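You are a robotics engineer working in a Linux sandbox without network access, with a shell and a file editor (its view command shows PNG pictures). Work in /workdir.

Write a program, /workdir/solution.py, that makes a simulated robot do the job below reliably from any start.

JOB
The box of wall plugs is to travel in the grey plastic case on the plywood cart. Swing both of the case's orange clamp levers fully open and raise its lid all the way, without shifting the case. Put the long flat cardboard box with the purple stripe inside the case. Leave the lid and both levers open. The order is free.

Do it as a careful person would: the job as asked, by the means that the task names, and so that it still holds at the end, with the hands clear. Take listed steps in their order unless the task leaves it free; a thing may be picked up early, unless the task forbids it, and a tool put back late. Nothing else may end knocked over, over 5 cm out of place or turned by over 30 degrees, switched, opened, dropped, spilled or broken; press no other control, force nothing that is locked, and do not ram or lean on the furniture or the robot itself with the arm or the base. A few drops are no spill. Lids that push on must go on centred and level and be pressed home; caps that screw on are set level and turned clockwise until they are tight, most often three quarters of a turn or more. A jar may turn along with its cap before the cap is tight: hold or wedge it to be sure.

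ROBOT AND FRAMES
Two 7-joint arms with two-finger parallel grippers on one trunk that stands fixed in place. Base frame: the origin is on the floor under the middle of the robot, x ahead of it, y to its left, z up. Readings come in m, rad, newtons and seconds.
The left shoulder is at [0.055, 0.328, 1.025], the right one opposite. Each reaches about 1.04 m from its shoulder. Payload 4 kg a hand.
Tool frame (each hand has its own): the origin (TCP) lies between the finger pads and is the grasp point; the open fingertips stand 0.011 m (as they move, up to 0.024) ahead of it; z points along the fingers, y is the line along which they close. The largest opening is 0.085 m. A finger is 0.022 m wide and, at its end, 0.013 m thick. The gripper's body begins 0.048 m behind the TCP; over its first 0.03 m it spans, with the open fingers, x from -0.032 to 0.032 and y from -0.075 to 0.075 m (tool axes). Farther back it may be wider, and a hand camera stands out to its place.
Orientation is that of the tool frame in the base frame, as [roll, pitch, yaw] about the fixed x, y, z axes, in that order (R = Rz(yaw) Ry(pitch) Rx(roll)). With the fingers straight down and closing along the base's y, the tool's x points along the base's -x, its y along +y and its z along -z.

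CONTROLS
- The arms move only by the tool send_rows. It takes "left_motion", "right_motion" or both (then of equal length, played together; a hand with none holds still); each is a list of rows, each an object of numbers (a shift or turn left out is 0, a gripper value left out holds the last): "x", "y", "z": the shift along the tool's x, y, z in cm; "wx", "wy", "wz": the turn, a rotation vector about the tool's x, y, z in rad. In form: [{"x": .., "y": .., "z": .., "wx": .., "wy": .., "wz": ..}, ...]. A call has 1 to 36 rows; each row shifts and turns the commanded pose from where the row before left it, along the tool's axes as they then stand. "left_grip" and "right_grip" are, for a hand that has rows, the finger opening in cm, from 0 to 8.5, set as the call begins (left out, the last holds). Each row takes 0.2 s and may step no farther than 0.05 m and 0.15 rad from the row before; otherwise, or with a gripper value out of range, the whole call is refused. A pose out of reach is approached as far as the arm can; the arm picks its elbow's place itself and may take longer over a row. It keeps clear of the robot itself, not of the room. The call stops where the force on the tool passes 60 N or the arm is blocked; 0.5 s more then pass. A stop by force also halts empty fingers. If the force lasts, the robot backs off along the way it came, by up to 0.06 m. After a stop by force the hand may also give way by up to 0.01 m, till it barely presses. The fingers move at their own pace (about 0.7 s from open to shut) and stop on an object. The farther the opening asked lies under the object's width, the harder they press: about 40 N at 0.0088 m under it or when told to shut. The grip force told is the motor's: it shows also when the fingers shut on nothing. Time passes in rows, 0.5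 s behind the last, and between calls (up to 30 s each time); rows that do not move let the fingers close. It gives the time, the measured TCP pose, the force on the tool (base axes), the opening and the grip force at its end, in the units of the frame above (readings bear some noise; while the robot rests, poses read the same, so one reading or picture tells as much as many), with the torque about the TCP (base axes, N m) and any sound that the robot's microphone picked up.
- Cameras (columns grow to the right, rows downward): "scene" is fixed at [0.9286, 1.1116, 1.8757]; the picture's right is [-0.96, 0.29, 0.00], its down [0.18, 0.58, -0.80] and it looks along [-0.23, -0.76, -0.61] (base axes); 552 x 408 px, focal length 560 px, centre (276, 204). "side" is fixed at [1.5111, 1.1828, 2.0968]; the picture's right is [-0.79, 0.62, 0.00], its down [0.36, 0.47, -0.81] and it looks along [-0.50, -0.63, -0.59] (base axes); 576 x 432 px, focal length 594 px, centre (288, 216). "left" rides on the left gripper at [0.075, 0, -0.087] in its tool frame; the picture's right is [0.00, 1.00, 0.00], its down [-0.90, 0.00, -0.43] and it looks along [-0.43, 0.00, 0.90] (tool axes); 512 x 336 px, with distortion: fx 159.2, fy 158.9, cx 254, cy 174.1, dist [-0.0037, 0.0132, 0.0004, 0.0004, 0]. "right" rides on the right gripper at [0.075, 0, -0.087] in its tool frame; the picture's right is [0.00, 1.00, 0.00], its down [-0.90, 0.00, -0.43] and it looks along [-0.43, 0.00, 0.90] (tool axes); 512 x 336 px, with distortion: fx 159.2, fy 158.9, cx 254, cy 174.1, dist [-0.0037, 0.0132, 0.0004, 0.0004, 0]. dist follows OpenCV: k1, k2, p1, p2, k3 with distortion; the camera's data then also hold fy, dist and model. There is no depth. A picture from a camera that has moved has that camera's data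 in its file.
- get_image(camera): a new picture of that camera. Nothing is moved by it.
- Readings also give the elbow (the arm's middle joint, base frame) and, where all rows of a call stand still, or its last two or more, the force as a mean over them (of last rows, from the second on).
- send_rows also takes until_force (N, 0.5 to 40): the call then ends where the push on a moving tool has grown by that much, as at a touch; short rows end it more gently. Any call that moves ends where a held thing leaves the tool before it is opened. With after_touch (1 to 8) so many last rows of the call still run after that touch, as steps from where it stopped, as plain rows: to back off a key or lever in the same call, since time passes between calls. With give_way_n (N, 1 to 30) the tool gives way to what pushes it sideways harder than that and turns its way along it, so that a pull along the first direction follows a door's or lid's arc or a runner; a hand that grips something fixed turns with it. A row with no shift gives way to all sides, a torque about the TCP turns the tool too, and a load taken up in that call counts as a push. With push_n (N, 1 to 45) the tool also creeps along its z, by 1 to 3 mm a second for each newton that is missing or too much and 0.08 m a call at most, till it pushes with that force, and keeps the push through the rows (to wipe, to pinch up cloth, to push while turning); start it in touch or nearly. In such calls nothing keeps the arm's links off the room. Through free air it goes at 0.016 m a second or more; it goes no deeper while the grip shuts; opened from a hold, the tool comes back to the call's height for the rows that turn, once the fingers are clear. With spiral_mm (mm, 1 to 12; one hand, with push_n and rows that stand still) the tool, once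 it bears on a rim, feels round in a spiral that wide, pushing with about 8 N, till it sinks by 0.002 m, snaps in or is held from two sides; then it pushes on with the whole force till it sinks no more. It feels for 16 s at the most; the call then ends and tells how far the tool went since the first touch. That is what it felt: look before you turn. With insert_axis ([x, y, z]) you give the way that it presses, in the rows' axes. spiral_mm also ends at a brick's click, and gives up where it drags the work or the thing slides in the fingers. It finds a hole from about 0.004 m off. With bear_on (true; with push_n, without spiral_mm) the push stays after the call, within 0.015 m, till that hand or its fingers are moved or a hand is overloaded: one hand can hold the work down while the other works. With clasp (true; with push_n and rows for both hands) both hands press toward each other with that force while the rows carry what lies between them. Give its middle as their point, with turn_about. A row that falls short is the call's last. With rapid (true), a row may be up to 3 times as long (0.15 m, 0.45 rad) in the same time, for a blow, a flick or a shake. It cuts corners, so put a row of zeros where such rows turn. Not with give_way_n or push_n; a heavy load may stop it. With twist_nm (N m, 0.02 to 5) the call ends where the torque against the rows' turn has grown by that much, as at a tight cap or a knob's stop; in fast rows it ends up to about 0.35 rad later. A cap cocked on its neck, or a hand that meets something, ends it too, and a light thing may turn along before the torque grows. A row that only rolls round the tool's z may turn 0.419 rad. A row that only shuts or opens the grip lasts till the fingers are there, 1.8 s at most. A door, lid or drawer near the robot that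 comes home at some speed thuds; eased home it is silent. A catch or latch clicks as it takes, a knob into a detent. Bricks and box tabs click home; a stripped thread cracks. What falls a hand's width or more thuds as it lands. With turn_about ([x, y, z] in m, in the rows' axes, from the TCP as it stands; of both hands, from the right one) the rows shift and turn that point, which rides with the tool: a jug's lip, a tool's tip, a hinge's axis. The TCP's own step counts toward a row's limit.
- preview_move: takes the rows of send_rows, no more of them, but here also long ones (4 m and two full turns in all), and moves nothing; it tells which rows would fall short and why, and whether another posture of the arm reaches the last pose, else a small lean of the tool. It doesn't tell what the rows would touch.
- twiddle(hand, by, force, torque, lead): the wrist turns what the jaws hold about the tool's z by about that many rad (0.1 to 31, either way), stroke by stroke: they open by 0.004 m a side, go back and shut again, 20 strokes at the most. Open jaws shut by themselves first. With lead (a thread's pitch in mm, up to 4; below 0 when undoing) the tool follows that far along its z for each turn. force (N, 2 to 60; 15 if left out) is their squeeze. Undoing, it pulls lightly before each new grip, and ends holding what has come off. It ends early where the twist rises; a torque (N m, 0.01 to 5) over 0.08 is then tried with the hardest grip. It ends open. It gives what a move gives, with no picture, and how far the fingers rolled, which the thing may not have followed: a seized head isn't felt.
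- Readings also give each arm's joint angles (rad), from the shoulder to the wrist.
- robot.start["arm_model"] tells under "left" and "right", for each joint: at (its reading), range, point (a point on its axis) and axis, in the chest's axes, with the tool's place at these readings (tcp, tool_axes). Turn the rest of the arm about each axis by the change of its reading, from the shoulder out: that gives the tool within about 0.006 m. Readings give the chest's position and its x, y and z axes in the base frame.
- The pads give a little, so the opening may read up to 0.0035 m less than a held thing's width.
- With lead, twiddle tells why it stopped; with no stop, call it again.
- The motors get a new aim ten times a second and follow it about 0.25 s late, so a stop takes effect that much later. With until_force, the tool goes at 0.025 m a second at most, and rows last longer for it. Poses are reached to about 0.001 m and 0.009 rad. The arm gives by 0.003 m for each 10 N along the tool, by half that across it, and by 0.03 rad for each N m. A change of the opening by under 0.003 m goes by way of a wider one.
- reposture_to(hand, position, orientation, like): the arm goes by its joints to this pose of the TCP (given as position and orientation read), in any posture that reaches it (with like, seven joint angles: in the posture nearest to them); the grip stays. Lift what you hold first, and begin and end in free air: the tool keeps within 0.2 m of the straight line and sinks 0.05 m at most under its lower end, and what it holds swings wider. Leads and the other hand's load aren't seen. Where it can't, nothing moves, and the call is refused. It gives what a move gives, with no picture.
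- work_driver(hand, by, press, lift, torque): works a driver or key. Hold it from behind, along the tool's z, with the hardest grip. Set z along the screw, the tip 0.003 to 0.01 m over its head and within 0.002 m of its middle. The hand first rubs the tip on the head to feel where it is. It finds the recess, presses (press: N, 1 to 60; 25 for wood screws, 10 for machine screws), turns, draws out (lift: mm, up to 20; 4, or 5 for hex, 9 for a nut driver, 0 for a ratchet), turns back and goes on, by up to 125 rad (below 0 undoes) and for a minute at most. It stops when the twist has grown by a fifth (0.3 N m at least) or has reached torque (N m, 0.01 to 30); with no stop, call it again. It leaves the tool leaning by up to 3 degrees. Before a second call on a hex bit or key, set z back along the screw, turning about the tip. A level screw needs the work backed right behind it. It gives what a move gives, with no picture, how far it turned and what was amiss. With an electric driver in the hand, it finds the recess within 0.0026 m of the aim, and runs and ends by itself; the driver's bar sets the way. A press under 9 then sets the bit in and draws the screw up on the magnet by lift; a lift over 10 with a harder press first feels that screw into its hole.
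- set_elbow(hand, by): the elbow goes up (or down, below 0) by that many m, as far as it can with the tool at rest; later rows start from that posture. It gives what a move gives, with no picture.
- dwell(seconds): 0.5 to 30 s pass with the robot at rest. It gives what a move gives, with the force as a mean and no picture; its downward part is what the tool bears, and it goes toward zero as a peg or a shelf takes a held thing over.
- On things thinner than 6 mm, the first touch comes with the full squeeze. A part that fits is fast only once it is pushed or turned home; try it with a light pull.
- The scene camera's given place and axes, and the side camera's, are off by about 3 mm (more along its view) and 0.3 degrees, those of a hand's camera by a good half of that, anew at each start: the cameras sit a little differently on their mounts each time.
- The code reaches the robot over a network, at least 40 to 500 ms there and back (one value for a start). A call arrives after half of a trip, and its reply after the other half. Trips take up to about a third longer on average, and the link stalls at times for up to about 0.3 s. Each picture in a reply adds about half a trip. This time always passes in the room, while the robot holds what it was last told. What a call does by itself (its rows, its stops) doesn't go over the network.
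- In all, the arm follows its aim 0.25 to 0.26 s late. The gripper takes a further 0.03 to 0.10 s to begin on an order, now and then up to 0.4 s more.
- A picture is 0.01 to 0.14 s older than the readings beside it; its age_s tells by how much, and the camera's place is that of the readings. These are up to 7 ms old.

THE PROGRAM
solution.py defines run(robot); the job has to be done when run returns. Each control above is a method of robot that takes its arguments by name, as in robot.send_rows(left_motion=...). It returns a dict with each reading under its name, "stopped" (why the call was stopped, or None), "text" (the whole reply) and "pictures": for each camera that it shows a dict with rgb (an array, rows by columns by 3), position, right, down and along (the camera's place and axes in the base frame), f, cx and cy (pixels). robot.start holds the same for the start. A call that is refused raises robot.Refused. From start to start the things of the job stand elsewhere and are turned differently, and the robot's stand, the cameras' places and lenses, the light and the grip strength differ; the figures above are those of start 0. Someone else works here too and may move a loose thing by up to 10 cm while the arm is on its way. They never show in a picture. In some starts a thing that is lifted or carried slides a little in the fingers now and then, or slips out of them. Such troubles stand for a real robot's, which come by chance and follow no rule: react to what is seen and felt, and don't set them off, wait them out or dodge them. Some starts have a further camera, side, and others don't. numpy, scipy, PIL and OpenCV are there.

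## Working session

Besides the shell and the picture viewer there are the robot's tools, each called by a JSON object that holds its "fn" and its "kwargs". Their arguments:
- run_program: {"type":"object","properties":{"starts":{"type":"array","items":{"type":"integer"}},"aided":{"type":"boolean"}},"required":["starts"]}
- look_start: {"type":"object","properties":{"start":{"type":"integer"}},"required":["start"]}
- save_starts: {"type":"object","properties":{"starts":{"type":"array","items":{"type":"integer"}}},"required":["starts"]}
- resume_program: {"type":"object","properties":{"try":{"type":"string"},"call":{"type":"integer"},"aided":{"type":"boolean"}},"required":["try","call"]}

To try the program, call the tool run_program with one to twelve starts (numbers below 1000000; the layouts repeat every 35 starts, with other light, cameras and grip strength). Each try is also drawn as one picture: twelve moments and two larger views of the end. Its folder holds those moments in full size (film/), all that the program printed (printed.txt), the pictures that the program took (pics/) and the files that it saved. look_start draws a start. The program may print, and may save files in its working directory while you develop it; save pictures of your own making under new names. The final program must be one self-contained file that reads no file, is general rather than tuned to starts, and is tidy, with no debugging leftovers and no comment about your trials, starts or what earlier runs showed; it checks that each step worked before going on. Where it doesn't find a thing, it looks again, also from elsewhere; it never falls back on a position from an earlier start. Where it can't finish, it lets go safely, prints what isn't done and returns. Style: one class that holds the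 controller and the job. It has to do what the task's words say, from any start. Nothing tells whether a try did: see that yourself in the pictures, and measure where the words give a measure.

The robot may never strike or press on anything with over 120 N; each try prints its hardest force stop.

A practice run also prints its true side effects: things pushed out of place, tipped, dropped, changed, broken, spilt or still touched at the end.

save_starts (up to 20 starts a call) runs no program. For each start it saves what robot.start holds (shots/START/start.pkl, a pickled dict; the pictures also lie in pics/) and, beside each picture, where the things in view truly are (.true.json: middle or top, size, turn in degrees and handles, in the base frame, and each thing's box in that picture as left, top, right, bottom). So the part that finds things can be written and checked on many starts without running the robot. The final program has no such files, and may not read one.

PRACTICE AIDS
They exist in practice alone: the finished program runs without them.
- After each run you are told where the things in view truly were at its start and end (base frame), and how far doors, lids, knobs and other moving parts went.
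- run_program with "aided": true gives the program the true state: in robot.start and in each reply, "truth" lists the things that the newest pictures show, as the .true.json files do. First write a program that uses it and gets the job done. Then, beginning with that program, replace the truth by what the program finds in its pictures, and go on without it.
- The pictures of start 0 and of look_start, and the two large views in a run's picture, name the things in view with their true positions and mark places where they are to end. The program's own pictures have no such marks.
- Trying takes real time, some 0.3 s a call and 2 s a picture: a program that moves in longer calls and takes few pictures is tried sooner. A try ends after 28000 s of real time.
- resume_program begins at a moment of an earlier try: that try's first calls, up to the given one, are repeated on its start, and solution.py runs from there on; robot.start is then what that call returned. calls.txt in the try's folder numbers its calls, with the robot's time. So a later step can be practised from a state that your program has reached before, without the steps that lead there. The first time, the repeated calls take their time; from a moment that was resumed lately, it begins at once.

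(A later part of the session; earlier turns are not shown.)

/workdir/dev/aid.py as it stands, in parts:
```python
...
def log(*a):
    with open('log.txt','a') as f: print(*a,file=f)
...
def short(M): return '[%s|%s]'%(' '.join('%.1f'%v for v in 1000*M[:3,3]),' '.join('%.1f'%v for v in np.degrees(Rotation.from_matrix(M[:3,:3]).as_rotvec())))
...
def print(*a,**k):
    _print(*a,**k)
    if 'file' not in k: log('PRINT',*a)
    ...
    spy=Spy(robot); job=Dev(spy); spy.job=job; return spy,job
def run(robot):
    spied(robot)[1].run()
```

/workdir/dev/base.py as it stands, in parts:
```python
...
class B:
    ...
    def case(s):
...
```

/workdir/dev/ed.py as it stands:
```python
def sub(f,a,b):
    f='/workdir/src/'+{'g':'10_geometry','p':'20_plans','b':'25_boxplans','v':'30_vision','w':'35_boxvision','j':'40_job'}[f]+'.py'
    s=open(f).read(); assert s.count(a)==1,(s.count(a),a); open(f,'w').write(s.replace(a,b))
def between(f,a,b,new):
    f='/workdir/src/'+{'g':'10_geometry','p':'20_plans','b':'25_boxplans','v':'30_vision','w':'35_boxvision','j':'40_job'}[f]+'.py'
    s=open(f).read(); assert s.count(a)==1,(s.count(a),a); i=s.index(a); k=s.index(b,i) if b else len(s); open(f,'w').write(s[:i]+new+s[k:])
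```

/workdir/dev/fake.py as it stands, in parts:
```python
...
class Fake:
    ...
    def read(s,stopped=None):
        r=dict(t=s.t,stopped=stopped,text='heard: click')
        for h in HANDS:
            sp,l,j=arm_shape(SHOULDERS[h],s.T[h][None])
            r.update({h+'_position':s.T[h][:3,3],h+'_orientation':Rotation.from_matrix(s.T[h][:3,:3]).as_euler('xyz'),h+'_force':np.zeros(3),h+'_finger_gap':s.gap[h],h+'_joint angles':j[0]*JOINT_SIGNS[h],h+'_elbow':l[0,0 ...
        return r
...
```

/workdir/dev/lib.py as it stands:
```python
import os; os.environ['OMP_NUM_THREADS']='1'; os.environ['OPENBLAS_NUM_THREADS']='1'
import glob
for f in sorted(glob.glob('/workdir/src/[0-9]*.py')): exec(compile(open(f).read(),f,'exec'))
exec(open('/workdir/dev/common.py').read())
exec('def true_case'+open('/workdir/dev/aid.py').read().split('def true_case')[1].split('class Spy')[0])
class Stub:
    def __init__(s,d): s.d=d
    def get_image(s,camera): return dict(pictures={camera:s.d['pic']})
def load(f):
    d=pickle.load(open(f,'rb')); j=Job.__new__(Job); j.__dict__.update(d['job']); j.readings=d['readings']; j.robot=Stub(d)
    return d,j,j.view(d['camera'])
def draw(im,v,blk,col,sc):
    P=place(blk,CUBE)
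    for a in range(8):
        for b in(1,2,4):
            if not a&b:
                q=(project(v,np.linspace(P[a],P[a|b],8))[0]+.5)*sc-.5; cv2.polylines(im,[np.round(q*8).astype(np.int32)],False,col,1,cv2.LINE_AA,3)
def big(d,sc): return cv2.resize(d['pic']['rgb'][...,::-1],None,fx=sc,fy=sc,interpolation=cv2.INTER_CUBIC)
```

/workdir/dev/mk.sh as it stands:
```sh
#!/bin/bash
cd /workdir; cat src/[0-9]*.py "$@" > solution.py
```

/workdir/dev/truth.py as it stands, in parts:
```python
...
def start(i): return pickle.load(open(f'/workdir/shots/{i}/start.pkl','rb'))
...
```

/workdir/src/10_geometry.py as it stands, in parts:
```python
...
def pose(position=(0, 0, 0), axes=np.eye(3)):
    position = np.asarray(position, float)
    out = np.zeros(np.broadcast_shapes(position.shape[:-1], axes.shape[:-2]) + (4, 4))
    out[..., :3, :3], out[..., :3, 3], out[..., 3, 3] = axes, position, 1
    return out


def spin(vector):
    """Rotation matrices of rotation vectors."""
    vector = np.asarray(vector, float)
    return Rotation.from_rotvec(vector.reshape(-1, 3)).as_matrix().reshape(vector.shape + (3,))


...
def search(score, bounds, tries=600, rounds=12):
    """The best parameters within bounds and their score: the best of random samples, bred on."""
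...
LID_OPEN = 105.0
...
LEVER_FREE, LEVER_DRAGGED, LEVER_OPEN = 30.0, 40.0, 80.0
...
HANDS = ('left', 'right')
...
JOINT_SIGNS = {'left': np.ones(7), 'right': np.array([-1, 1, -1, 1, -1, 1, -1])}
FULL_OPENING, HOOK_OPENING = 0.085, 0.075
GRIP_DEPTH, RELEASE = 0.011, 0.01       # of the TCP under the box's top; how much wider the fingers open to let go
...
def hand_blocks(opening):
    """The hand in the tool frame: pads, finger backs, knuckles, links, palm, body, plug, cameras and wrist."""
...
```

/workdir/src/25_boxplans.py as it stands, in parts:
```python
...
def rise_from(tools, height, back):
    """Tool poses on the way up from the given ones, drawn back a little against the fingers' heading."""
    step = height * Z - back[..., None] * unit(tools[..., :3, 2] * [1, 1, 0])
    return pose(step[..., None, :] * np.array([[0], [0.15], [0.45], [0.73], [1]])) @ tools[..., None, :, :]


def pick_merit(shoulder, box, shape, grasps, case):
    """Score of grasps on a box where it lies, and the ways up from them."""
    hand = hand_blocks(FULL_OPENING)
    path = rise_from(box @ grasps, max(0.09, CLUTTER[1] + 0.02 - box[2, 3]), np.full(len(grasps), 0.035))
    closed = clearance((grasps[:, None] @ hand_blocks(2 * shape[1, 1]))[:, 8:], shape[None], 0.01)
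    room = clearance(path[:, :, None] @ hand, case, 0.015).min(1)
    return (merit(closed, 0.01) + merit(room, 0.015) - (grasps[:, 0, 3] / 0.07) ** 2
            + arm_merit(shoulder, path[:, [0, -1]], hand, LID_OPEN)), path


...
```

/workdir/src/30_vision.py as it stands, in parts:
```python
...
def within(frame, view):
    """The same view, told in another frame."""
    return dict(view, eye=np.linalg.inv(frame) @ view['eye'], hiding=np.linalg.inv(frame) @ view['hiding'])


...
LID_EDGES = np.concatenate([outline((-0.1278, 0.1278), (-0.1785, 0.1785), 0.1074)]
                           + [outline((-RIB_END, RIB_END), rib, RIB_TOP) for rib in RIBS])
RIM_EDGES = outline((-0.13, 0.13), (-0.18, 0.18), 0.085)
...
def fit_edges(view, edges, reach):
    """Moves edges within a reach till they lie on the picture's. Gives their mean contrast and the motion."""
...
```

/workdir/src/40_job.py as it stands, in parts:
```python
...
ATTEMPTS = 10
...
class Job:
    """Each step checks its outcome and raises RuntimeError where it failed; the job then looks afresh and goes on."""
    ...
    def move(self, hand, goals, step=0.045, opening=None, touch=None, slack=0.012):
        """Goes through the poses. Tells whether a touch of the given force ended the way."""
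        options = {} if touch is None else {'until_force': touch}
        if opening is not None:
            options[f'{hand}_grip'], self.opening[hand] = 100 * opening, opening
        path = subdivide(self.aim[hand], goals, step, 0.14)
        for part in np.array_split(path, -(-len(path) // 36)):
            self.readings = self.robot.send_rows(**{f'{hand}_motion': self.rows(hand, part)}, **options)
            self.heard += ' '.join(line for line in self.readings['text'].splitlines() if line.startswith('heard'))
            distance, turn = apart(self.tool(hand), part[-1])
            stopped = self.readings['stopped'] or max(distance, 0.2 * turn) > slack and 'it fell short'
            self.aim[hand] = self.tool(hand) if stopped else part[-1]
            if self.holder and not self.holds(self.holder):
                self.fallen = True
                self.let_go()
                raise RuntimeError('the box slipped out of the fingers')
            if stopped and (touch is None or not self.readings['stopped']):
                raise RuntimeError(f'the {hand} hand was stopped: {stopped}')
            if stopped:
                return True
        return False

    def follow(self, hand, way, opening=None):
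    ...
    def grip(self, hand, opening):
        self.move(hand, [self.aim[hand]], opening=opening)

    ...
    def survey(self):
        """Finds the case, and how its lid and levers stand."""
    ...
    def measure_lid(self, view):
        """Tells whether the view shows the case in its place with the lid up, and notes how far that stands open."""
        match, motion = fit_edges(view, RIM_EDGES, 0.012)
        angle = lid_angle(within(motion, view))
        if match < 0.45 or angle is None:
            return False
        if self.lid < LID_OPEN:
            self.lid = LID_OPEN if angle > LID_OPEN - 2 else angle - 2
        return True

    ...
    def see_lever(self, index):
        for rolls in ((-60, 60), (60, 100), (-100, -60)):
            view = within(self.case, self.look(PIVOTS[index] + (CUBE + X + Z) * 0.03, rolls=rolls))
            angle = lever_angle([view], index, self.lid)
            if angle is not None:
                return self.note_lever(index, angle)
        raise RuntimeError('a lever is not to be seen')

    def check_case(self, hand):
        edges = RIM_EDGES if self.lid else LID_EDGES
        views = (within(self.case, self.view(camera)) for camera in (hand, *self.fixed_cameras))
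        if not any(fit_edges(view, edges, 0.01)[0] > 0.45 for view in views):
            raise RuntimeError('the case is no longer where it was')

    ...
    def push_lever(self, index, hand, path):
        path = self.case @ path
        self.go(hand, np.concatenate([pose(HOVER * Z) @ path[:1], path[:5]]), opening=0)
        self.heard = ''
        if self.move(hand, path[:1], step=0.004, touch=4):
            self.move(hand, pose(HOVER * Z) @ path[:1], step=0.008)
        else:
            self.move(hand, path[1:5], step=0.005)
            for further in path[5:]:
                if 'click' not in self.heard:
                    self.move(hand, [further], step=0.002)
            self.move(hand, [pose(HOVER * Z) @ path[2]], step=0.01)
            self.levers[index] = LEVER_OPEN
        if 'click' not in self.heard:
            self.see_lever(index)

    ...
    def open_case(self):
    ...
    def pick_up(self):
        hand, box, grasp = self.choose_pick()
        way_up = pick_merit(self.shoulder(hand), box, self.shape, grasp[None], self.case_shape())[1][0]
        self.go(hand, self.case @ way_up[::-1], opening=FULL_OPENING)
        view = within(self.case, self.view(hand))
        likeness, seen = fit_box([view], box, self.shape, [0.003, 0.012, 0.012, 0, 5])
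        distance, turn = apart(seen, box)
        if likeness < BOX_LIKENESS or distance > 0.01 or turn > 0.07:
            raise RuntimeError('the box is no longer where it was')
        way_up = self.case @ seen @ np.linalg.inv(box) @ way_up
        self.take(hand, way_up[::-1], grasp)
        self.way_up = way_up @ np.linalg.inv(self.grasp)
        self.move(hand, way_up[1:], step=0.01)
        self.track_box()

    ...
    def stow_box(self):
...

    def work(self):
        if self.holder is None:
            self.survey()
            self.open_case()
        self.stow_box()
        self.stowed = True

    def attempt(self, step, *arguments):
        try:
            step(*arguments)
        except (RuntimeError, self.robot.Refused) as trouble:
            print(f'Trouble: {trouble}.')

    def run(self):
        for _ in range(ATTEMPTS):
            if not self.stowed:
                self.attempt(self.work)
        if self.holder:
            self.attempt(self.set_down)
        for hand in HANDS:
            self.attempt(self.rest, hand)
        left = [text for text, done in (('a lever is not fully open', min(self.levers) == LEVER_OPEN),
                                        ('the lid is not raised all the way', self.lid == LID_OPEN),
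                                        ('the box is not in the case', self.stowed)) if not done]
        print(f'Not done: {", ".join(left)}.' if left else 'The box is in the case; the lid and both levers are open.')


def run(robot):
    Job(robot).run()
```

```bash
cd /workdir; python3 - <<'EOF'
import re,glob
for d in sorted(glob.glob('runs/02[238]_*')+glob.glob('runs/03[23]_*')):
    L=[l for l in open(d+'/log.txt') if re.match(r' *\d+\.\d [lr] ',l)]
    for a,b in zip(L,L[1:]):
        if 'grip<close_on' in b and ' take<pick' in a:
            f=lambda l:[float(v) for v in re.search(r'\] \[(0\.\d+), (-?0\.\d+), ([01]\.\d+)\] (\S+)',l).groups()]
            A,B=f(a),f(b); print('%.0f/%.0f'%(1000*(B[1]-A[1]),B[3]-A[3]),end=' ')
EOF
echo; grep -h -E "lever_angle|lid_angle" runs/032_*/log.txt runs/033_*/log.txt | awk '{printf "%s:%s ",substr($2,1,3),$3}'; echo; grep -n "catch" runs/033_start100/log.txt | head -3; grep -E "^ *3[23][0-9]\.[0-9] " runs/033_start100/log.txt | cut -c1-150
```

```text
2/0 -4/0 -1/0 -3/0 0/0 2/0 0/0 -2/-1 0/0 1/0 4/-1 1/0 0/0 1/0 1/0 6/0 2/0 2/0 1/0 0/0 0/0 -2/0 -1/0 1/0 -1/0 1/0 -1/0 0/0 -1/0 0/0 2/0 -3/-1 0/0 -3/0 1/0 0/0 0/0 1/0 0/0 5/1 1/0 0/0 2/0 2/0 1/0 -1/0 -1/0 0/0 1/0 0/0 1/1 -1/0 0/0 1/0 2/1 -1/-1 -1/0 -1/0 0/0 0/0 -1/0 3/0 
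lev:None lev:None lev:4.0 lev:0.0 lev:42.0 lev:42.0 lev:None lev:None lev:0.0 lev:0.0 lev:40.0 lev:40.0 lev:None lev:None lev:0.0 lev:0.0 lev:46.0 lev:44.0 lev:2.0 lev:2.0 lev:None lev:None lev:42.0 lev:44.0 lev:None lev:None lev:2.0 lev:4.0 lev:38.0 lev:36.0 lev:0.0 lev:0.0 lev:None lev:None lev:40.0 lev:42.0 lev:2.0 lev:2.0 lev:None lev:None lev:36.0 lev:40.0 lid:108 lev:None lev:None lev:0.0 lev:0.0 lev:40.0 lev:36.0 lid:106 lev:4.0 lev:4.0 lev:None lev:None lev:42.0 lev:46.0 lid:106 lev:None lev:None lev:0.0 lev:2.0 lev:32.0 lev:40.0 lid:104 lev:0.0 lev:2.0 lev:None lev:None lev:42.0 lev:44.0 lid:108 lev:2.0 lev:0.0 lev:None lev:None lev:36.0 lev:38.0 lid:108 lid:103 lid:108 lid:108 lid:108 lid:108 lev:2.0 lev:2.0 lev:None lev:None lev:42.0 lev:44.0 lid:108 lid:108 lid:108 lid:108 lid:108 lid:108 lid:108 lid:108 lid:108 lev:None lev:None lev:0.0 lev:0.0 lev:40.0 lev:38.0 lid:103 lev:None lev:None lev:0.0 lev:0.0 lev:42.0 lev:44.0 lid:106 lev:6.0 lev:2.0 lev:None lev:None lev:40.0 lev:42.0 lid:104 lid:104 lid:104 lid:104 lid:104 lid:104 lid:104 lid:104 lid:104 
324.4 l take<pick_up<stow_box 23 [237  95 134] F [ 0.3 -0.4  0.5] g85/0N el16 sp52 arms300 dev1 [80.0, 79.3, 105.0] C[2.2 0.0 0.3] [0.757, 0.088, 0.90
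329.6 l take<pick_up<stow_box 22 [248  80  31] F [0.1 0.4 0.3] g85/0N el10 sp67 arms300 dev2 [80.0, 79.3, 105.0] C[2.2 0.0 0.3] [0.757, 0.088, 0.904] 
331.5 l grip<close_on_box<take 1 [247  80  32] F [0.2 0.3 0.3] g50/14N el10 sp67 arms300 dev2 [80.0, 79.3, 105.0] C[2.2 0.0 0.3] [0.757, 0.087, 0.907]
337.7 l pick_up<stow_box<work 23 [226 109 238] F [ 0.1  0.1 -0.3] g50/14N el10 sp21 arms300 dev1 [80.0, 51.2, 105.0] C[2.2 0.0 0.3] [0.722, 0.091, 1.1
```

```bash
cd /workdir; cat > dev/t8.py <<'EOF'
exec(open('/workdir/dev/lib.py').read())
import sys
from multiprocessing import Pool
def one(a):
    f,who=a
    d,j,v=load(f); edges=RIM_EDGES if j.lid else LID_EDGES
    rng=np.random.default_rng(1)
    good=fit_edges(within(j.case,v),edges,0.01)[0]; bad=[]
    for r in (0.02,0.03,0.05,0.08):
        t=rng.uniform(0,6.28); bad.append(fit_edges(within(j.case@pose([r*np.cos(t),r*np.sin(t),0],spin(rng.normal()*0.1*Z)),v),edges,0.01)[0])
    return (d['camera'] in HANDS, j.lid>0, who, good,*bad)
if __name__=='__main__':
    J=[]
    for run in sorted(glob.glob('/workdir/runs/03[23]_*')+glob.glob('/workdir/runs/023_*')):
        for l in open(run+'/log.txt'):
            p=l.split()
            if l.startswith('  pic') and ('check_case' in l or 'look_inside' in l): J.append((run+'/p%02d_%s.pkl'%(int(p[1]),p[2]),p[3].split('<')[1]))
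    with Pool(2) as p: R=p.map(one,J,4)
    for k in sorted(set(r[:3] for r in R)):
        A=np.array([r[3:] for r in R if r[:3]==k]); A=A[A[:,0]>0]
        if len(A): print(k,len(A),'good',np.round(np.percentile(A[:,0],[0,10,50]),2),'bad 50/90/100',[np.round(np.percentile(A[:,i],[50,90,100]),2).tolist() for i in range(1,5)])
EOF
time python3 dev/t8.py
```

```text
(False, False, 'drag_lever') 31 good [0.51 0.57 0.61] bad 50/90/100 [[0.5, 0.59, 0.63], [0.31, 0.4, 0.41], [0.27, 0.37, 0.38], [0.29, 0.41, 0.45]]
(False, False, 'raise_lid') 2 good [0.55 0.55 0.56] bad 50/90/100 [[0.4, 0.44, 0.45], [0.21, 0.22, 0.23], [0.19, 0.19, 0.2], [0.23, 0.26, 0.27]]
(True, False, 'drag_lever') 27 good [0.48 0.51 0.56] bad 50/90/100 [[0.28, 0.32, 0.33], [0.31, 0.35, 0.4], [0.3, 0.4, 0.44], [0.28, 0.34, 0.35]]
(True, False, 'raise_lid') 28 good [0.44 0.48 0.58] bad 50/90/100 [[0.43, 0.52, 0.62], [0.4, 0.53, 0.55], [0.31, 0.4, 0.5], [0.28, 0.34, 0.51]]
(True, True, 'look_inside') 53 good [0.49 0.56 0.64] bad 50/90/100 [[0.47, 0.54, 0.56], [0.27, 0.34, 0.39], [0.39, 0.44, 0.56], [0.3, 0.38, 0.43]]
real	1m36.391s
user	3m1.975s
sys	0m3.333s
```

```bash
cd /workdir; cat > /tmp/e.py <<'EOF'
exec(open('/workdir/dev/ed.py').read())
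sub('g','FULL_OPENING, HOOK_OPENING = 0.085, 0.075','FULL_OPENING, HOOK_OPENING, PICK_OPENING = 0.085, 0.075, 0.07')
sub('b','''    hand = hand_blocks(FULL_OPENING)
    path = rise_from(box @ grasps''','''    hand = hand_blocks(PICK_OPENING)
    path = rise_from(box @ grasps''')
sub('j','''self.go(hand, self.case @ way_up[::-1], opening=FULL_OPENING)''','''self.go(hand, self.case @ way_up[::-1], opening=PICK_OPENING)''')
sub('j','''                return True
        self.grip(hand, FULL_OPENING)
        return False''','''                return True
        self.grip(hand, PICK_OPENING)
        return False''')
sub('j','''        if self.lid < LID_OPEN:
            self.lid = LID_OPEN if angle > LID_OPEN - 2 else angle - 2
        return True''','''        if self.lid < LID_OPEN or angle < 98:
            self.lid = LID_OPEN if angle > LID_OPEN - 2 else angle - 2
        return True''')
sub('j','''path[:5]]), opening=0)
        self.heard''','''path[:5]]), opening=0)
        self.check_case(hand)
        self.heard''')
between('j','    def work(self):','def run(robot):','''    def work(self):
        if self.holder is None:
            self.survey()
            self.open_case()
        if not self.stowed:
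            self.stow_box()
            self.stowed = True
        for index in (0, 1):
            self.see_lever(index)
        self.survey()

    def attempt(self, step, *arguments):
        try:
            step(*arguments)
        except (RuntimeError, self.robot.Refused) as trouble:
            print(f'Trouble: {trouble}.')
            return False
        return True

    def undone(self):
        return [text for text, done in (('a lever is not fully open', min(self.levers) == LEVER_OPEN),
                                        ('the lid is not raised all the way', self.lid == LID_OPEN),
                                        ('the box is not in the case', self.stowed)) if not done]

    def run(self):
        for _ in range(ATTEMPTS):
            if self.attempt(self.work) and not self.undone():
                print('The box is in the case; the lid and both levers are open.')
                return
        if self.holder:
            self.attempt(self.set_down)
        for hand in HANDS:
            self.attempt(self.rest, hand)
        print(f'Not done: {", ".join(self.undone()) or "the last check of the lid and levers"}.')


''')
EOF
python3 /tmp/e.py
cat > dev/moved.py <<'EOF'


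class Dev(Job):
    """dev: makes the beliefs wrong once, as though a thing had been moved while the arm was on its way"""
    def go(s,hand,task,opening=None):
        return Job.go(s,hand,task,opening)
    def plan_trouble(s):
        if not hasattr(s,'todo'):
            s.rng=np.random.default_rng(int(np.asarray(s.robot.start['pictures']['scene']['rgb']).sum()))
            s.todo={str(s.rng.choice(['drag_lever','push','raise_lid'])),'pick_up'}; log('DROP plan',s.todo)
    def off(s):
        r=s.rng.uniform(0.025,0.1); t=s.rng.uniform(0,6.28); M=pose([r*np.cos(t),r*np.sin(t),0],spin(s.rng.normal()*0.15*Z)); log('DROP moved',short(M)); return M
    def hit(s,name):
        s.plan_trouble()
        if name in s.todo: s.todo.remove(name); return True
    def drag_lever(s,index):
        if s.hit('drag_lever'): s.case=s.case@s.off()
        Job.drag_lever(s,index)
    def push_lever(s,*a):
        if s.lid==0 and s.hit('push'): s.case=s.case@s.off()
        Job.push_lever(s,*a)
    def raise_lid(s):
        if s.hit('raise_lid'): s.case=s.case@s.off()
        Job.raise_lid(s)
    def pick_up(s):
        if s.hit('pick_up'): s.box=s.box@s.off()
        Job.pick_up(s)
EOF
dev/mk.sh dev/aid.py dev/moved.py; awk 'length>120{print FILENAME": "FNR": "length}' src/*.py
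```

```text
src/20_plans.py: 84: 122
src/30_vision.py: 59: 121
src/40_job.py: 305: 124
```

{"fn": "run_program", "kwargs": {"starts": [77,81,82,83,84,85,87,89], "aided": true}}

```text
start 77: the program ran to its end; ended at 430 s after 143 calls; force stops 0; side effects: none; picture: runs/034_start77/film.png
truly, at the start (base frame, m): wiring case first catch middle [0.571, -0.142, 0.959], turned to 0.0 degrees (shut 0.0, open 80.0); wiring case second catch middle [0.699, -0.317, 0.959], turned to 0.0 degrees (shut 0.0, open 80.0); wiring case lid middle [0.745, -0.148, 0.978], turned to -0.0 degrees (shut 0.0, open 105.0); wall plug box middle [0.931, 0.337, 1.026], turned 175.0 degrees; cover cap bag middle [0.595, 0.309, 0.974]; hinge pack middle [0.581, 0.302, 0.921], turned -139.0 degrees; fittings carton middle [0.626, 0.251, 0.929], turned -139.0 degrees; lid middle [0.73, 0.246, 1.08], turned -135.0 degrees; shelf pin bag middle [0.613, 0.153, 0.901]; hand wipe tub middle [0.73, 0.246, 0.982], turned -135.0 degrees; spirit level middle [0.647, 0.583, 0.914], turned -132.0 degrees
truly, at the end (base frame, m): wiring case first catch middle [0.552, -0.156, 0.939], turned to 80.0 degrees (shut 0.0, open 80.0); wiring case second catch middle [0.68, -0.33, 0.939], turned to 80.0 degrees (shut 0.0, open 80.0); wiring case lid middle [0.882, -0.048, 1.106], turned to 105.0 degrees (shut 0.0, open 105.0); wall plug box middle [0.723, -0.08, 0.906], turned -172.0 degrees; wiring case top [0.746, -0.148, 0.885], turned -54.0 degrees
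truly, parts that move: wiring case first catch turns from 0 (shut) to 80 (open) degrees: 0 at the start, 0 to 80 on the way, 80 at the end; wiring case second catch turns from 0 (shut) to 80 (open) degrees: 0 at the start, 0 to 80 on the way, 80 at the end; wiring case lid turns from 0 (shut) to 105 (open) degrees: -0 at the start, -0 to 105 on the way, 105 at the end; sander switch slides from 0 (shut) to 14 (open) mm: 0 at the start, 0 to 0 on the way, 0 at the end; drill driver chuck turns from 0 (shut) to 360 (open) degrees: -0 at the start, -0 to -0 on the way, -0 at the end
Trouble: the case is no longer where it was.
Trouble: the box is no longer where it was.
The box is in the case; the lid and both levers are open.

start 81: the program ran to its end; ended at 358 s after 115 calls; force stops 0; side effects: none; picture: runs/034_start81/film.png
truly, at the start (base frame, m): wiring case first catch middle [0.822, 0.129, 0.959], turned to 0.0 degrees (shut 0.0, open 80.0); wiring case second catch middle [0.678, -0.032, 0.959], turned to 0.0 degrees (shut 0.0, open 80.0); wiring case lid middle [0.852, -0.043, 0.978], turned to -0.0 degrees (shut 0.0, open 105.0); wall plug box middle [0.931, 0.407, 1.026], turned 175.0 degrees; cover cap bag middle [0.595, 0.38, 0.974]; hinge pack middle [0.581, 0.373, 0.921], turned -139.0 degrees; fittings carton middle [0.626, 0.322, 0.929], turned -139.0 degrees; shelf pin bag middle [0.613, 0.224, 0.901]; lid middle [0.73, 0.317, 1.08], turned -135.0 degrees; hand wipe tub middle [0.73, 0.317, 0.982], turned -135.0 degrees
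truly, at the end (base frame, m): wiring case first catch middle [0.805, 0.145, 0.939], turned to 79.9 degrees (shut 0.0, open 80.0); wiring case second catch middle [0.66, -0.016, 0.939], turned to 80.0 degrees (shut 0.0, open 80.0); wiring case lid middle [0.978, -0.156, 1.106], turned to 105.0 degrees (shut 0.0, open 105.0); wall plug box middle [0.934, 0.019, 0.906], turned 162.0 degrees; wiring case top [0.853, -0.044, 0.885], turned -132.0 degrees
truly, parts that move: wiring case first catch turns from 0 (shut) to 80 (open) degrees: 0 at the start, 0 to 79.9 on the way, 79.9 at the end; wiring case second catch turns from 0 (shut) to 80 (open) degrees: 0 at the start, 0 to 80 on the way, 80 at the end; wiring case lid turns from 0 (shut) to 105 (open) degrees: -0 at the start, -0 to 105 on the way, 105 at the end; sander switch slides from 0 (shut) to 14 (open) mm: 0 at the start, 0 to 0 on the way, 0 at the end; cart front first drawer slides from 0 (shut) to 400 (open) mm: 0 at the start, 0 to 0 on the way, 0 at the end; drill driver chuck turns from 0 (shut) to 360 (open) degrees: -0 at the start, -0 to -0 on the way, -0 at the end; sander battery release key turns from 0 (shut) to 12 (open) degrees: -0 at the start, -0 to -0 on the way, -0 at the end
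Trouble: the case is no longer where it was.
Trouble: the box is no longer where it was.
The box is in the case; the lid and both levers are open.

start 82: the program ran to its end; ended at 371 s after 131 calls; force stops 0; side effects: none; picture: runs/034_start82/film.png
truly, at the start (base frame, m): wiring case first catch middle [0.752, -0.241, 0.959], turned to 0.0 degrees (shut 0.0, open 80.0); wiring case second catch middle [0.904, -0.088, 0.959], turned to 0.0 degrees (shut 0.0, open 80.0); wiring case lid middle [0.731, -0.068, 0.978], turned to -0.0 degrees (shut 0.0, open 105.0); wall plug box middle [0.86, 0.407, 1.026], turned 175.0 degrees; cover cap bag middle [0.524, 0.38, 0.974]; hinge pack middle [0.511, 0.373, 0.921], turned -139.0 degrees; fittings carton middle [0.555, 0.322, 0.929], turned -139.0 degrees; lid middle [0.659, 0.317, 1.08], turned -135.0 degrees; shelf pin bag middle [0.543, 0.224, 0.901]; hand wipe tub middle [0.659, 0.317, 0.982], turned -135.0 degrees; spirit level middle [0.576, 0.654, 0.914], turned -132.0 degrees; wall plug middle [0.672, 0.544, 0.885], turned -85.0 degrees
truly, at the end (base frame, m): wiring case first catch middle [0.766, -0.249, 0.939], turned to 80.0 degrees (shut 0.0, open 80.0); wiring case second catch middle [0.919, -0.096, 0.939], turned to 80.0 degrees (shut 0.0, open 80.0); wiring case lid middle [0.609, 0.06, 1.106], turned to 105.0 degrees (shut 0.0, open 105.0); wall plug box middle [0.687, -0.013, 0.906], turned 62.0 degrees; wiring case top [0.728, -0.059, 0.885], turned 45.0 degrees; cover cap bag middle [0.524, 0.38, 0.974]
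truly, parts that move: wiring case first catch turns from 0 (shut) to 80 (open) degrees: 0 at the start, 0 to 80 on the way, 80 at the end; wiring case second catch turns from 0 (shut) to 80 (open) degrees: 0 at the start, 0 to 80 on the way, 80 at the end; wiring case lid turns from 0 (shut) to 105 (open) degrees: -0 at the start, -0 to 105 on the way, 105 at the end; sander switch slides from 0 (shut) to 14 (open) mm: 0 at the start, 0 to 0 on the way, 0 at the end; sander battery release key turns from 0 (shut) to 12 (open) degrees: -0 at the start, -0 to -0 on the way, -0 at the end; drill driver chuck turns from 0 (shut) to 360 (open) degrees: -0 at the start, -0 to -0 on the way, -0 at the end; drill driver trigger slides from 0 (shut) to 8 (open) mm: -0 at the start, -0 to -0 on the way, -0 at the end
Trouble: the case is no longer where it was.
Trouble: the box is no longer where it was.
The box is in the case; the lid and both levers are open.

start 83: the program ran to its end; ended at 385 s after 129 calls; force stops 0; side effects: none; picture: runs/034_start83/film.png
truly, at the start (base frame, m): wiring case first catch middle [0.734, -0.261, 0.959], turned to 0.0 degrees (shut 0.0, open 80.0); wiring case second catch middle [0.902, -0.126, 0.959], turned to 0.0 degrees (shut 0.0, open 80.0); wiring case lid middle [0.732, -0.087, 0.978], turned to -0.0 degrees (shut 0.0, open 105.0); wall plug box middle [0.86, 0.407, 1.026], turned 175.0 degrees; cover cap bag middle [0.524, 0.38, 0.974]; hinge pack middle [0.511, 0.373, 0.921], turned -139.0 degrees; fittings carton middle [0.555, 0.322, 0.929], turned -139.0 degrees; lid middle [0.659, 0.317, 1.08], turned -135.0 degrees; shelf pin bag middle [0.543, 0.224, 0.901]; hand wipe tub middle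 [0.659, 0.317, 0.982], turned -135.0 degrees; spirit level middle [0.576, 0.654, 0.914], turned -132.0 degrees; wall plug middle [0.672, 0.544, 0.885], turned -85.0 degrees
truly, at the end (base frame, m): wiring case first catch middle [0.748, -0.28, 0.939], turned to 80.0 degrees (shut 0.0, open 80.0); wiring case second catch middle [0.916, -0.144, 0.939], turned to 80.0 degrees (shut 0.0, open 80.0); wiring case lid middle [0.625, 0.045, 1.106], turned to 105.0 degrees (shut 0.0, open 105.0); wall plug box middle [0.676, -0.105, 0.906], turned 96.0 degrees; wiring case top [0.731, -0.086, 0.885], turned 39.0 degrees; cover cap bag middle [0.524, 0.38, 0.974]
truly, parts that move: wiring case first catch turns from 0 (shut) to 80 (open) degrees: 0 at the start, 0 to 80 on the way, 80 at the end; wiring case second catch turns from 0 (shut) to 80 (open) degrees: 0 at the start, 0 to 80 on the way, 80 at the end; wiring case lid turns from 0 (shut) to 105 (open) degrees: -0 at the start, -0 to 105 on the way, 105 at the end; sander switch slides from 0 (shut) to 14 (open) mm: 0 at the start, 0 to 0 on the way, 0 at the end; sander battery release key turns from 0 (shut) to 12 (open) degrees: -0 at the start, -0 to -0 on the way, -0 at the end; drill driver chuck turns from 0 (shut) to 360 (open) degrees: -0 at the start, -0 to -0 on the way, -0 at the end
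Trouble: the right hand was stopped: it fell short.
Trouble: the right hand was stopped: it fell short.
Trouble: the box is no longer where it was.
The box is in the case; the lid and both levers are open.

start 84: the program ran to its end; ended at 376 s after 112 calls; force stops 0; side effects: none; picture: runs/034_start84/film.png
truly, at the start (base frame, m): wiring case first catch middle [0.511, -0.136, 0.959], turned to 0.0 degrees (shut 0.0, open 80.0); wiring case second catch middle [0.651, -0.3, 0.959], turned to 0.0 degrees (shut 0.0, open 80.0); wiring case lid middle [0.685, -0.129, 0.978], turned to -0.0 degrees (shut 0.0, open 105.0); wall plug box middle [0.896, 0.372, 1.026], turned 175.0 degrees; cover cap bag middle [0.559, 0.345, 0.974]; hinge pack middle [0.546, 0.338, 0.921], turned -139.0 degrees; fittings carton middle [0.59, 0.286, 0.929], turned -139.0 degrees; lid middle [0.694, 0.281, 1.08], turned -135.0 degrees; shelf pin bag middle [0.578, 0.189, 0.901]; hand wipe tub middle [0.694, 0.281, 0.982], turned -135.0 degrees; spirit level middle [0.612, 0.619, 0.914], turned -132.0 degrees; wiring case middle [0.686, -0.129, 0.922], turned -50.0 degrees
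truly, at the end (base frame, m): wiring case first catch middle [0.493, -0.151, 0.939], turned to 80.0 degrees (shut 0.0, open 80.0); wiring case second catch middle [0.633, -0.316, 0.939], turned to 80.0 degrees (shut 0.0, open 80.0); wiring case lid middle [0.814, -0.02, 1.106], turned to 105.0 degrees (shut 0.0, open 105.0); wall plug box middle [0.656, -0.064, 0.906], turned -166.0 degrees; wiring case top [0.686, -0.129, 0.885], turned -50.0 degrees
truly, parts that move: wiring case first catch turns from 0 (shut) to 80 (open) degrees: 0 at the start, 0 to 80 on the way, 80 at the end; wiring case second catch turns from 0 (shut) to 80 (open) degrees: 0 at the start, 0 to 80 on the way, 80 at the end; wiring case lid turns from 0 (shut) to 105 (open) degrees: -0 at the start, -0 to 105 on the way, 105 at the end; sander switch slides from 0 (shut) to 14 (open) mm: 0 at the start, 0 to 0 on the way, 0 at the end
Trouble: the case is no longer where it was.
Trouble: the box is no longer where it was.
The box is in the case; the lid and both levers are open.

start 85: the program ran to its end; ended at 362 s after 115 calls; force stops 0; side effects: none; picture: runs/034_start85/film.png
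truly, at the start (base frame, m): wiring case first catch middle [0.552, -0.086, 0.959], turned to 0.0 degrees (shut 0.0, open 80.0); wiring case second catch middle [0.705, -0.238, 0.959], turned to 0.0 degrees (shut 0.0, open 80.0); wiring case lid middle [0.726, -0.065, 0.978], turned to -0.0 degrees (shut 0.0, open 105.0); wall plug box middle [0.896, 0.443, 1.026], turned 175.0 degrees; cover cap bag middle [0.559, 0.415, 0.974]; hinge pack middle [0.546, 0.408, 0.921], turned -139.0 degrees; fittings carton middle [0.59, 0.357, 0.929], turned -139.0 degrees; shelf pin bag middle [0.578, 0.259, 0.901]; lid middle [0.694, 0.352, 1.08], turned -135.0 degrees; hand wipe tub middle [0.694, 0.352, 0.982], turned -135.0 degrees
truly, at the end (base frame, m): wiring case first catch middle [0.536, -0.102, 0.939], turned to 80.0 degrees (shut 0.0, open 80.0); wiring case second catch middle [0.688, -0.255, 0.939], turned to 80.0 degrees (shut 0.0, open 80.0); wiring case lid middle [0.845, 0.055, 1.106], turned to 105.0 degrees (shut 0.0, open 105.0); wall plug box middle [0.687, -0.006, 0.906], turned -162.0 degrees; wiring case top [0.726, -0.064, 0.885], turned -45.0 degrees; cover cap bag middle [0.559, 0.415, 0.974]
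truly, parts that move: wiring case first catch turns from 0 (shut) to 80 (open) degrees: 0 at the start, 0 to 80 on the way, 80 at the end; wiring case second catch turns from 0 (shut) to 80 (open) degrees: 0 at the start, 0 to 80 on the way, 80 at the end; wiring case lid turns from 0 (shut) to 105 (open) degrees: -0 at the start, -0 to 105 on the way, 105 at the end; sander switch slides from 0 (shut) to 14 (open) mm: 0 at the start, 0 to 0 on the way, 0 at the end; drill driver chuck turns from 0 (shut) to 360 (open) degrees: -0 at the start, -0 to -0 on the way, -0 at the end
Trouble: the case is no longer where it was.
Trouble: the box is no longer where it was.
The box is in the case; the lid and both levers are open.

start 87: the program ran to its end; ended at 387 s after 127 calls; force stops 0; side effects: none; picture: runs/034_start87/film.png
truly, at the start (base frame, m): wiring case first catch middle [0.774, -0.293, 0.959], turned to 0.0 degrees (shut 0.0, open 80.0); wiring case second catch middle [0.932, -0.145, 0.959], turned to 0.0 degrees (shut 0.0, open 80.0); wiring case lid middle [0.759, -0.119, 0.978], turned to -0.0 degrees (shut 0.0, open 105.0); wall plug box middle [0.896, 0.372, 1.026], turned 175.0 degrees; cover cap bag middle [0.559, 0.345, 0.974]; hinge pack middle [0.546, 0.338, 0.921], turned -139.0 degrees; fittings carton middle [0.59, 0.286, 0.929], turned -139.0 degrees; lid middle [0.694, 0.281, 1.08], turned -135.0 degrees; shelf pin bag middle [0.578, 0.189, 0.901]; hand wipe tub middle [0.694, 0.281, 0.982], turned -135.0 degrees; wiring case middle [0.759, -0.118, 0.922], turned 43.0 degrees; spirit level middle [0.612, 0.619, 0.914], turned -132.0 degrees; wall plug middle [0.707, 0.509, 0.885], turned -85.0 degrees
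truly, at the end (base frame, m): wiring case first catch middle [0.788, -0.308, 0.939], turned to 80.0 degrees (shut 0.0, open 80.0); wiring case second catch middle [0.95, -0.164, 0.939], turned to 80.0 degrees (shut 0.0, open 80.0); wiring case lid middle [0.65, 0.011, 1.106], turned to 105.0 degrees (shut 0.0, open 105.0); wall plug box middle [0.715, -0.075, 0.906], turned 58.0 degrees; wiring case top [0.761, -0.115, 0.885], turned 42.0 degrees
truly, parts that move: wiring case first catch turns from 0 (shut) to 80 (open) degrees: 0 at the start, 0 to 80 on the way, 80 at the end; wiring case second catch turns from 0 (shut) to 80 (open) degrees: 0 at the start, 0 to 80 on the way, 80 at the end; wiring case lid turns from 0 (shut) to 105 (open) degrees: -0 at the start, -0 to 105 on the way, 105 at the end; sander switch slides from 0 (shut) to 14 (open) mm: 0 at the start, 0 to 0 on the way, 0 at the end; sander battery release key turns from 0 (shut) to 12 (open) degrees: -0 at the start, -0 to -0 on the way, -0 at the end; drill driver chuck turns from 0 (shut) to 360 (open) degrees: -0 at the start, -0 to -0 on the way, -0 at the end
Trouble: the case is no longer where it was.
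Trouble: the box is no longer where it was.
The box is in the case; the lid and both levers are open.

start 89: the program ran to its end; ended at 351 s after 114 calls; force stops 0; side effects: none; picture: runs/034_start89/film.png
truly, at the start (base frame, m): wiring case first catch middle [0.548, -0.171, 0.959], turned to 0.0 degrees (shut 0.0, open 80.0); wiring case second catch middle [0.701, -0.323, 0.959], turned to 0.0 degrees (shut 0.0, open 80.0); wiring case lid middle [0.721, -0.15, 0.978], turned to -0.0 degrees (shut 0.0, open 105.0); wall plug box middle [0.896, 0.372, 1.026], turned 175.0 degrees; cover cap bag middle [0.559, 0.345, 0.974]; hinge pack middle [0.546, 0.338, 0.921], turned -139.0 degrees; fittings carton middle [0.59, 0.286, 0.929], turned -139.0 degrees; lid middle [0.694, 0.281, 1.08], turned -135.0 degrees; shelf pin bag middle [0.578, 0.189, 0.901]; hand wipe tub middle [0.694, 0.281, 0.982], turned -135.0 degrees; wiring case middle [0.722, -0.149, 0.922], turned -45.0 degrees; spirit level middle [0.612, 0.619, 0.914], turned -132.0 degrees
truly, at the end (base frame, m): wiring case first catch middle [0.531, -0.187, 0.939], turned to 80.0 degrees (shut 0.0, open 80.0); wiring case second catch middle [0.684, -0.34, 0.939], turned to 80.0 degrees (shut 0.0, open 80.0); wiring case lid middle [0.841, -0.03, 1.106], turned to 105.0 degrees (shut 0.0, open 105.0); wall plug box middle [0.691, -0.093, 0.906], turned -164.0 degrees; wiring case top [0.722, -0.149, 0.885], turned -45.0 degrees
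truly, parts that move: wiring case first catch turns from 0 (shut) to 80 (open) degrees: 0 at the start, 0 to 80 on the way, 80 at the end; wiring case second catch turns from 0 (shut) to 80 (open) degrees: 0 at the start, 0 to 80 on the way, 80 at the end; wiring case lid turns from 0 (shut) to 105 (open) degrees: -0 at the start, -0 to 105 on the way, 105 at the end; sander switch slides from 0 (shut) to 14 (open) mm: 0 at the start, 0 to 0 on the way, 0 at the end; drill driver chuck turns from 0 (shut) to 360 (open) degrees: -0 at the start, -0 to -0 on the way, -0 at the end
Trouble: the case is no longer where it was.
Trouble: the box is no longer where it was.
The box is in the case; the lid and both levers are open.
```

```bash
cd /workdir; python3 dev/sum2.py 034 | cut -c1-220; python3 - <<'EOF'
import re
for r in ('82','87'):
    prev=None
    for l in open(f'/workdir/runs/034_start{r}/log.txt'):
        m=re.search(r'C\[([^\]]*)\]',l)
        if m:
            c=[float(v) for v in m.group(1).split()]
            if prev and max(abs(a-b) for a,b in zip(c,prev))>1.0: print(r,l[:200].rstrip())
            prev=c
EOF
grep -B6 -A1 "fell short" runs/034_start83/log.txt | cut -c1-330; grep -h lever_angle runs/034_*/log.txt | awk '{printf "%s ",$3}'
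```

```text
77 grip ['50/10'] slide 0.99(-0,0,0) 0.98(0,-0,0) ih ['1 0 1', '1 -1  0', '1 0 0'] maxF 5.6 push_lever C ['-0.2 -0.1 0.1'] arms 292 292
       ! DROP plan {'pick_up', 'push'}
       ! DROP moved [19.4 -28.5 0.0|0.0 0.0 2.9]
       ! PRINT Trouble: the case is no longer where it was.
       ! DROP moved [20.0 35.2 0.0|0.0 0.0 -11.1]
       ! PRINT Trouble: the box is no longer where it was.
81 grip ['49/12'] slide 0.99(-0,0,0) 0.96(-0,-10,3) ih ['-1   0 -10', '-1  0  0', '0 0 0'] maxF 4.1 drag_lever C ['0.6 0.3 -0.0'] arms 225 225
       ! DROP plan {'pick_up', 'drag_lever'}
       ! DROP moved [49.7 69.0 0.0|0.0 0.0 7.8]
       ! PRINT Trouble: the case is no longer where it was.
       ! DROP moved [-62.5 71.2 0.0|0.0 0.0 11.5]
       ! PRINT Trouble: the box is no longer where it was.
82 grip ['49/10', '49/10'] slide 0.95(-0,0,0) 0.97(-0,0,0) 0.96(0,0,-0) ih ['-1  0  2', '-2  0  1', '-2  0  2'] maxF 11.1 go C ['1.3 -0.5 -0.1'] arms 36 36
       ! DROP plan {'raise_lid', 'pick_up'}
       ! DROP moved [-11.2 49.2 0.0|0.0 0.0 -15.2]
       ! PRINT Trouble: the case is no longer where it was.
       ! DROP moved [1.3 -96.3 0.0|0.0 0.0 -1.9]
       ! PRINT Trouble: the box is no longer where it was.
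83 grip ['49/12', '49/15'] slide 0.95(0,-0,0) 0.97(-0,0,0) 0.97(0,0,-0) ih ['2  0 -2', '2  0 -1', '1  0 -2', '1  0 -2'] maxF 36.3 go C ['0.0 0.2 0.4'] arms 36 36
       ! DROP plan {'raise_lid', 'pick_up'}
       ! DROP moved [-56.6 -69.9 0.0|0.0 0.0 5.6]
       ! PRINT Trouble: the right hand was stopped: it fell short.
       ! PRINT Trouble: the right hand was stopped: it fell short.
       ! DROP moved [35.8 -24.1 0.0|0.0 0.0 4.2]
       ! PRINT Trouble: the box is no longer where it was.
84 grip ['49/9'] slide 0.98(0,-0,-0) 0.96(-0,-6,1) ih ['1  0 -8', '1  0 -2', '1  0 -2'] maxF 6.0 drag_lever C ['1.8 -0.5 -0.1'] arms 243 243
       ! DROP plan {'pick_up', 'drag_lever'}
       ! DROP moved [59.4 52.6 0.0|0.0 0.0 0.2]
       ! PRINT Trouble: the case is no longer where it was.
       ! DROP moved [27.6 0.4 0.0|0.0 0.0 5.2]
       ! PRINT Trouble: the box is no longer where it was.
85 grip ['49/16'] slide 0.99(-0,0,0) 0.97(0,-0,-0) ih ['-3  0 -2', '-2  0 -2', '-2  0 -2', '-2  0 -2'] maxF 4.2 drag_lever C ['0.6 -0.2 0.1'] arms 300 300
       ! DROP plan {'push', 'pick_up'}
       ! DROP moved [-26.5 15.7 0.0|0.0 0.0 -15.2]
       ! PRINT Trouble: the case is no longer where it was.
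       ! DROP moved [37.7 36.3 0.0|0.0 0.0 0.6]
       ! PRINT Trouble: the box is no longer where it was.
87 grip ['49/18', '48/14'] slide 0.96(-0,0,0) 0.97(-0,0,0) 0.94(0,0,-0) ih ['4  0 -1', '4  0 -1', '4  0 -1'] maxF 4.9 drag_lever C ['1.9 3.8 -1.4'] arms 35 35
       ! DROP plan {'pick_up', 'push'}
       ! DROP moved [51.2 -66.8 0.0|0.0 0.0 -1.6]
       ! PRINT Trouble: the case is no longer where it was.
       ! DROP moved [10.6 -46.3 0.0|0.0 0.0 -16.1]
       ! PRINT Trouble: the box is no longer where it was.
89 grip ['49/18'] slide 0.98(-0,0,0) 0.96(-0,-0,0) ih ['-1  0  1', '-2  1  0', '-1  0  0'] maxF 3.5 drag_lever C ['-0.1 0.4 0.1'] arms 247 247
       ! DROP plan {'drag_lever', 'pick_up'}
       ! DROP moved [-6.1 41.2 0.0|0.0 0.0 -5.2]
       ! PRINT Trouble: the case is no longer where it was.
       ! DROP moved [-15.7 65.2 0.0|0.0 0.0 -0.1]
       ! PRINT Trouble: the box is no longer where it was.
82  29.9 r go<go<look 32 [  6 133 352] F [0.2 0.4 0. ] g85/0N el41 sp75 arms300 dev2 [0.0, 0.0, -0.0] C[-1.5 1.6 -179.9] [0.86, 0.407, 1.026] 175.0 0
82  48.1 r go<go<drag_lever 20 [ 128 -102  150] F [-0.4 -0.1  0.3] g0/17N el15 sp50 arms300 dev4 [0.0, 0.0, -0.0] C[1.4 -0.4 0.2] [0.86, 0.407, 1.026] 175.0 0
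82 118.4 r go<go<raise_lid 10 [142 -53 331] F [ 0.2 -1.5  1. ] g0/17N el14 sp27 arms300 dev3 [80.0, 79.9, -0.0] C[25.1 -44.6 15.4] [0.86, 0.407, 1.026] 175.0 0
82 123.5 r go<go<raise_lid 20 [165 -25 123] F [ 4.1 -4.7  8.4] g79/0N el77 sp97 arms300 dev9 [80.0, 79.9, -0.0] C[25.0 -43.2 15.7] [0.86, 0.407, 1.026] 175.0 0
82 124.3 r go<go<raise_lid 1 [161 -23 121] F [ 5.4 -1.8  9.5] g79/0N el78 sp97 arms300 dev4 [80.0, 79.9, -0.0] C[20.1 -41.3 16.0] [0.86, 0.407, 1.026] 175.0 0
82 133.0 r rest<survey<work 29 [ 342 -604  439] F [-0.7  0.   0. ] g75/0N el17 sp175 arms300 dev12 [80.0, 80.0, -0.0] C[17.2 -42.3 15.4] [0.86, 0.407, 1.026] 175.0 0
82 144.2 r go<go<look 30 [ 52 156 414] F [ 0.5 -0.8 -0.1] g75/0N el58 sp41 arms300 dev4 [80.0, 80.0, -0.0] C[0.9 2.0 -179.9] [0.86, 0.407, 1.026] 175.0 0
82 165.1 r go<go<raise_lid 25 [159 -26 122] F [-1.3  0.8  0.1] g75/0N el90 sp36 arms300 dev5 [80.0, 80.0, -0.0] C[1.3 -0.5 -0.1] [0.86, 0.407, 1.026] 175.0 0
87  33.7 r go<go<look 32 [-38 135 334] F [-0.8  0.3 -0.6] g85/0N el38 sp47 arms300 dev1 [0.0, 0.0, -0.0] C[1.7 4.0 -178.9] [0.896, 0.372, 1.026] 175.0 0
87  51.2 r go<go<drag_lever 20 [ 131 -101  146] F [-0.   0.4  0.7] g0/27N el40 sp49 arms300 dev2 [0.0, 0.0, -0.0] C[2.2 -0.0 -0.1] [0.896, 0.372, 1.026] 175.0 0
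87  73.5 r go<go<push_lever 22 [ 151 -108  135] F [-0.2 -0.1  0.3] g0/27N el39 sp79 arms300 dev1 [38.5, 0.0, -0.0] C[-50.9 65.4 1.6] [0.896, 0.372, 1.026] 175.0 0
87  94.0 r go<go<look 32 [-70 147 324] F [ 0.9 -0.1  0.4] g0/27N el29 sp41 arms300 dev1 [38.5, 0.0, -0.0] C[1.7 4.0 -178.9] [0.896, 0.372, 1.026] 175.0 0
87 112.5 r go<go<push_lever 22 [ 157 -104  132] F [-0.9  0.2 -0.2] g0/26N el109 sp50 arms300 dev2 [38.5, 0.0, -0.0] C[2.2 -0.0 0.1] [0.896, 0.372, 1.026] 175.0 0
87 378.9 r go<go<look 22 [100  41 160] F [ 0.1 -0.4 -0.3] g61/0N el119 sp41 arms300 dev1 [80.0, 80.0, 105.0] C[1.9 3.8 -1.4] [0.715, -0.075, 0.906] 58.0 0 the right forearm leant on something, up to 17 N
    > plan_hook -44.6 1.8s
    > plan_hook -2.3 1.7s
    > plan_way lack -3 0.9s
117.7 r go<go<raise_lid 11 [152 -19 352] F [-0.1  1.1  0.1] g0/12N el8 sp25 arms300 dev4 [80.0, 79.9, -0.0] C[63.3 63.9 -5.4] [0.86, 0.407, 1.026] 175.0 0
122.5 r go<go<raise_lid 18 [162 -26 133] F [ 3.  -6.7 16.3] g80/1N el65 sp94 arms300 dev15 [80.0, 79.9, -0.0] C[63.1 64.0 -5.3] [0.86, 0.407, 1.026] 175.0 0
123.3 r go<go<raise_lid 1 [161 -26 132] F [ 7.2 -9.  34.4] g79/0N el69 sp97 arms300 dev14 [80.0, 79.9, -0.0] C[63.1 64.0 -5.3] [0.86, 0.407, 1.026] 175.0 0
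PRINT Trouble: the right hand was stopped: it fell short.
    > plan_way lack -15 0.9s
130.7 r rest<survey<work 29 [ 224 -553  405] F [-0.6  0.1 -0.6] g76/0N el13 sp192 arms300 dev47 [80.0, 79.9, -0.0] C[62.9 63.5 -5.5] [0.86, 0.407, 1.026] 175.0 0
PRINT Trouble: the right hand was stopped: it fell short.
    > plan_way lack -15 0.8s
None None 0.0 0.0 38.0 None None 42.0 0.0 40.0 64.0 80.0 None 78.0 None 76.0 80.0 0.0 0.0 None None 0.0 0.0 None None 42.0 48.0 80.0 66.0 None None 2.0 2.0 36.0 34.0 None None 80.0 78.0 80.0 76.0 None None 0.0 4.0 36.0 40.0 None None 80.0 78.0 80.0 74.0 None None 0.0 0.0 None None 0.0 0.0 40.0 42.0 80.0 80.0 None None 0.0 0.0 38.0 None None 36.0 0.0 40.0 80.0 80.0 None None 4.0 6.0 42.0 None None 50.0 4.0 44.0 80.0 72.0 None None 0.0 0.0 None None None 0.0 40.0 38.0 80.0 80.0 
```

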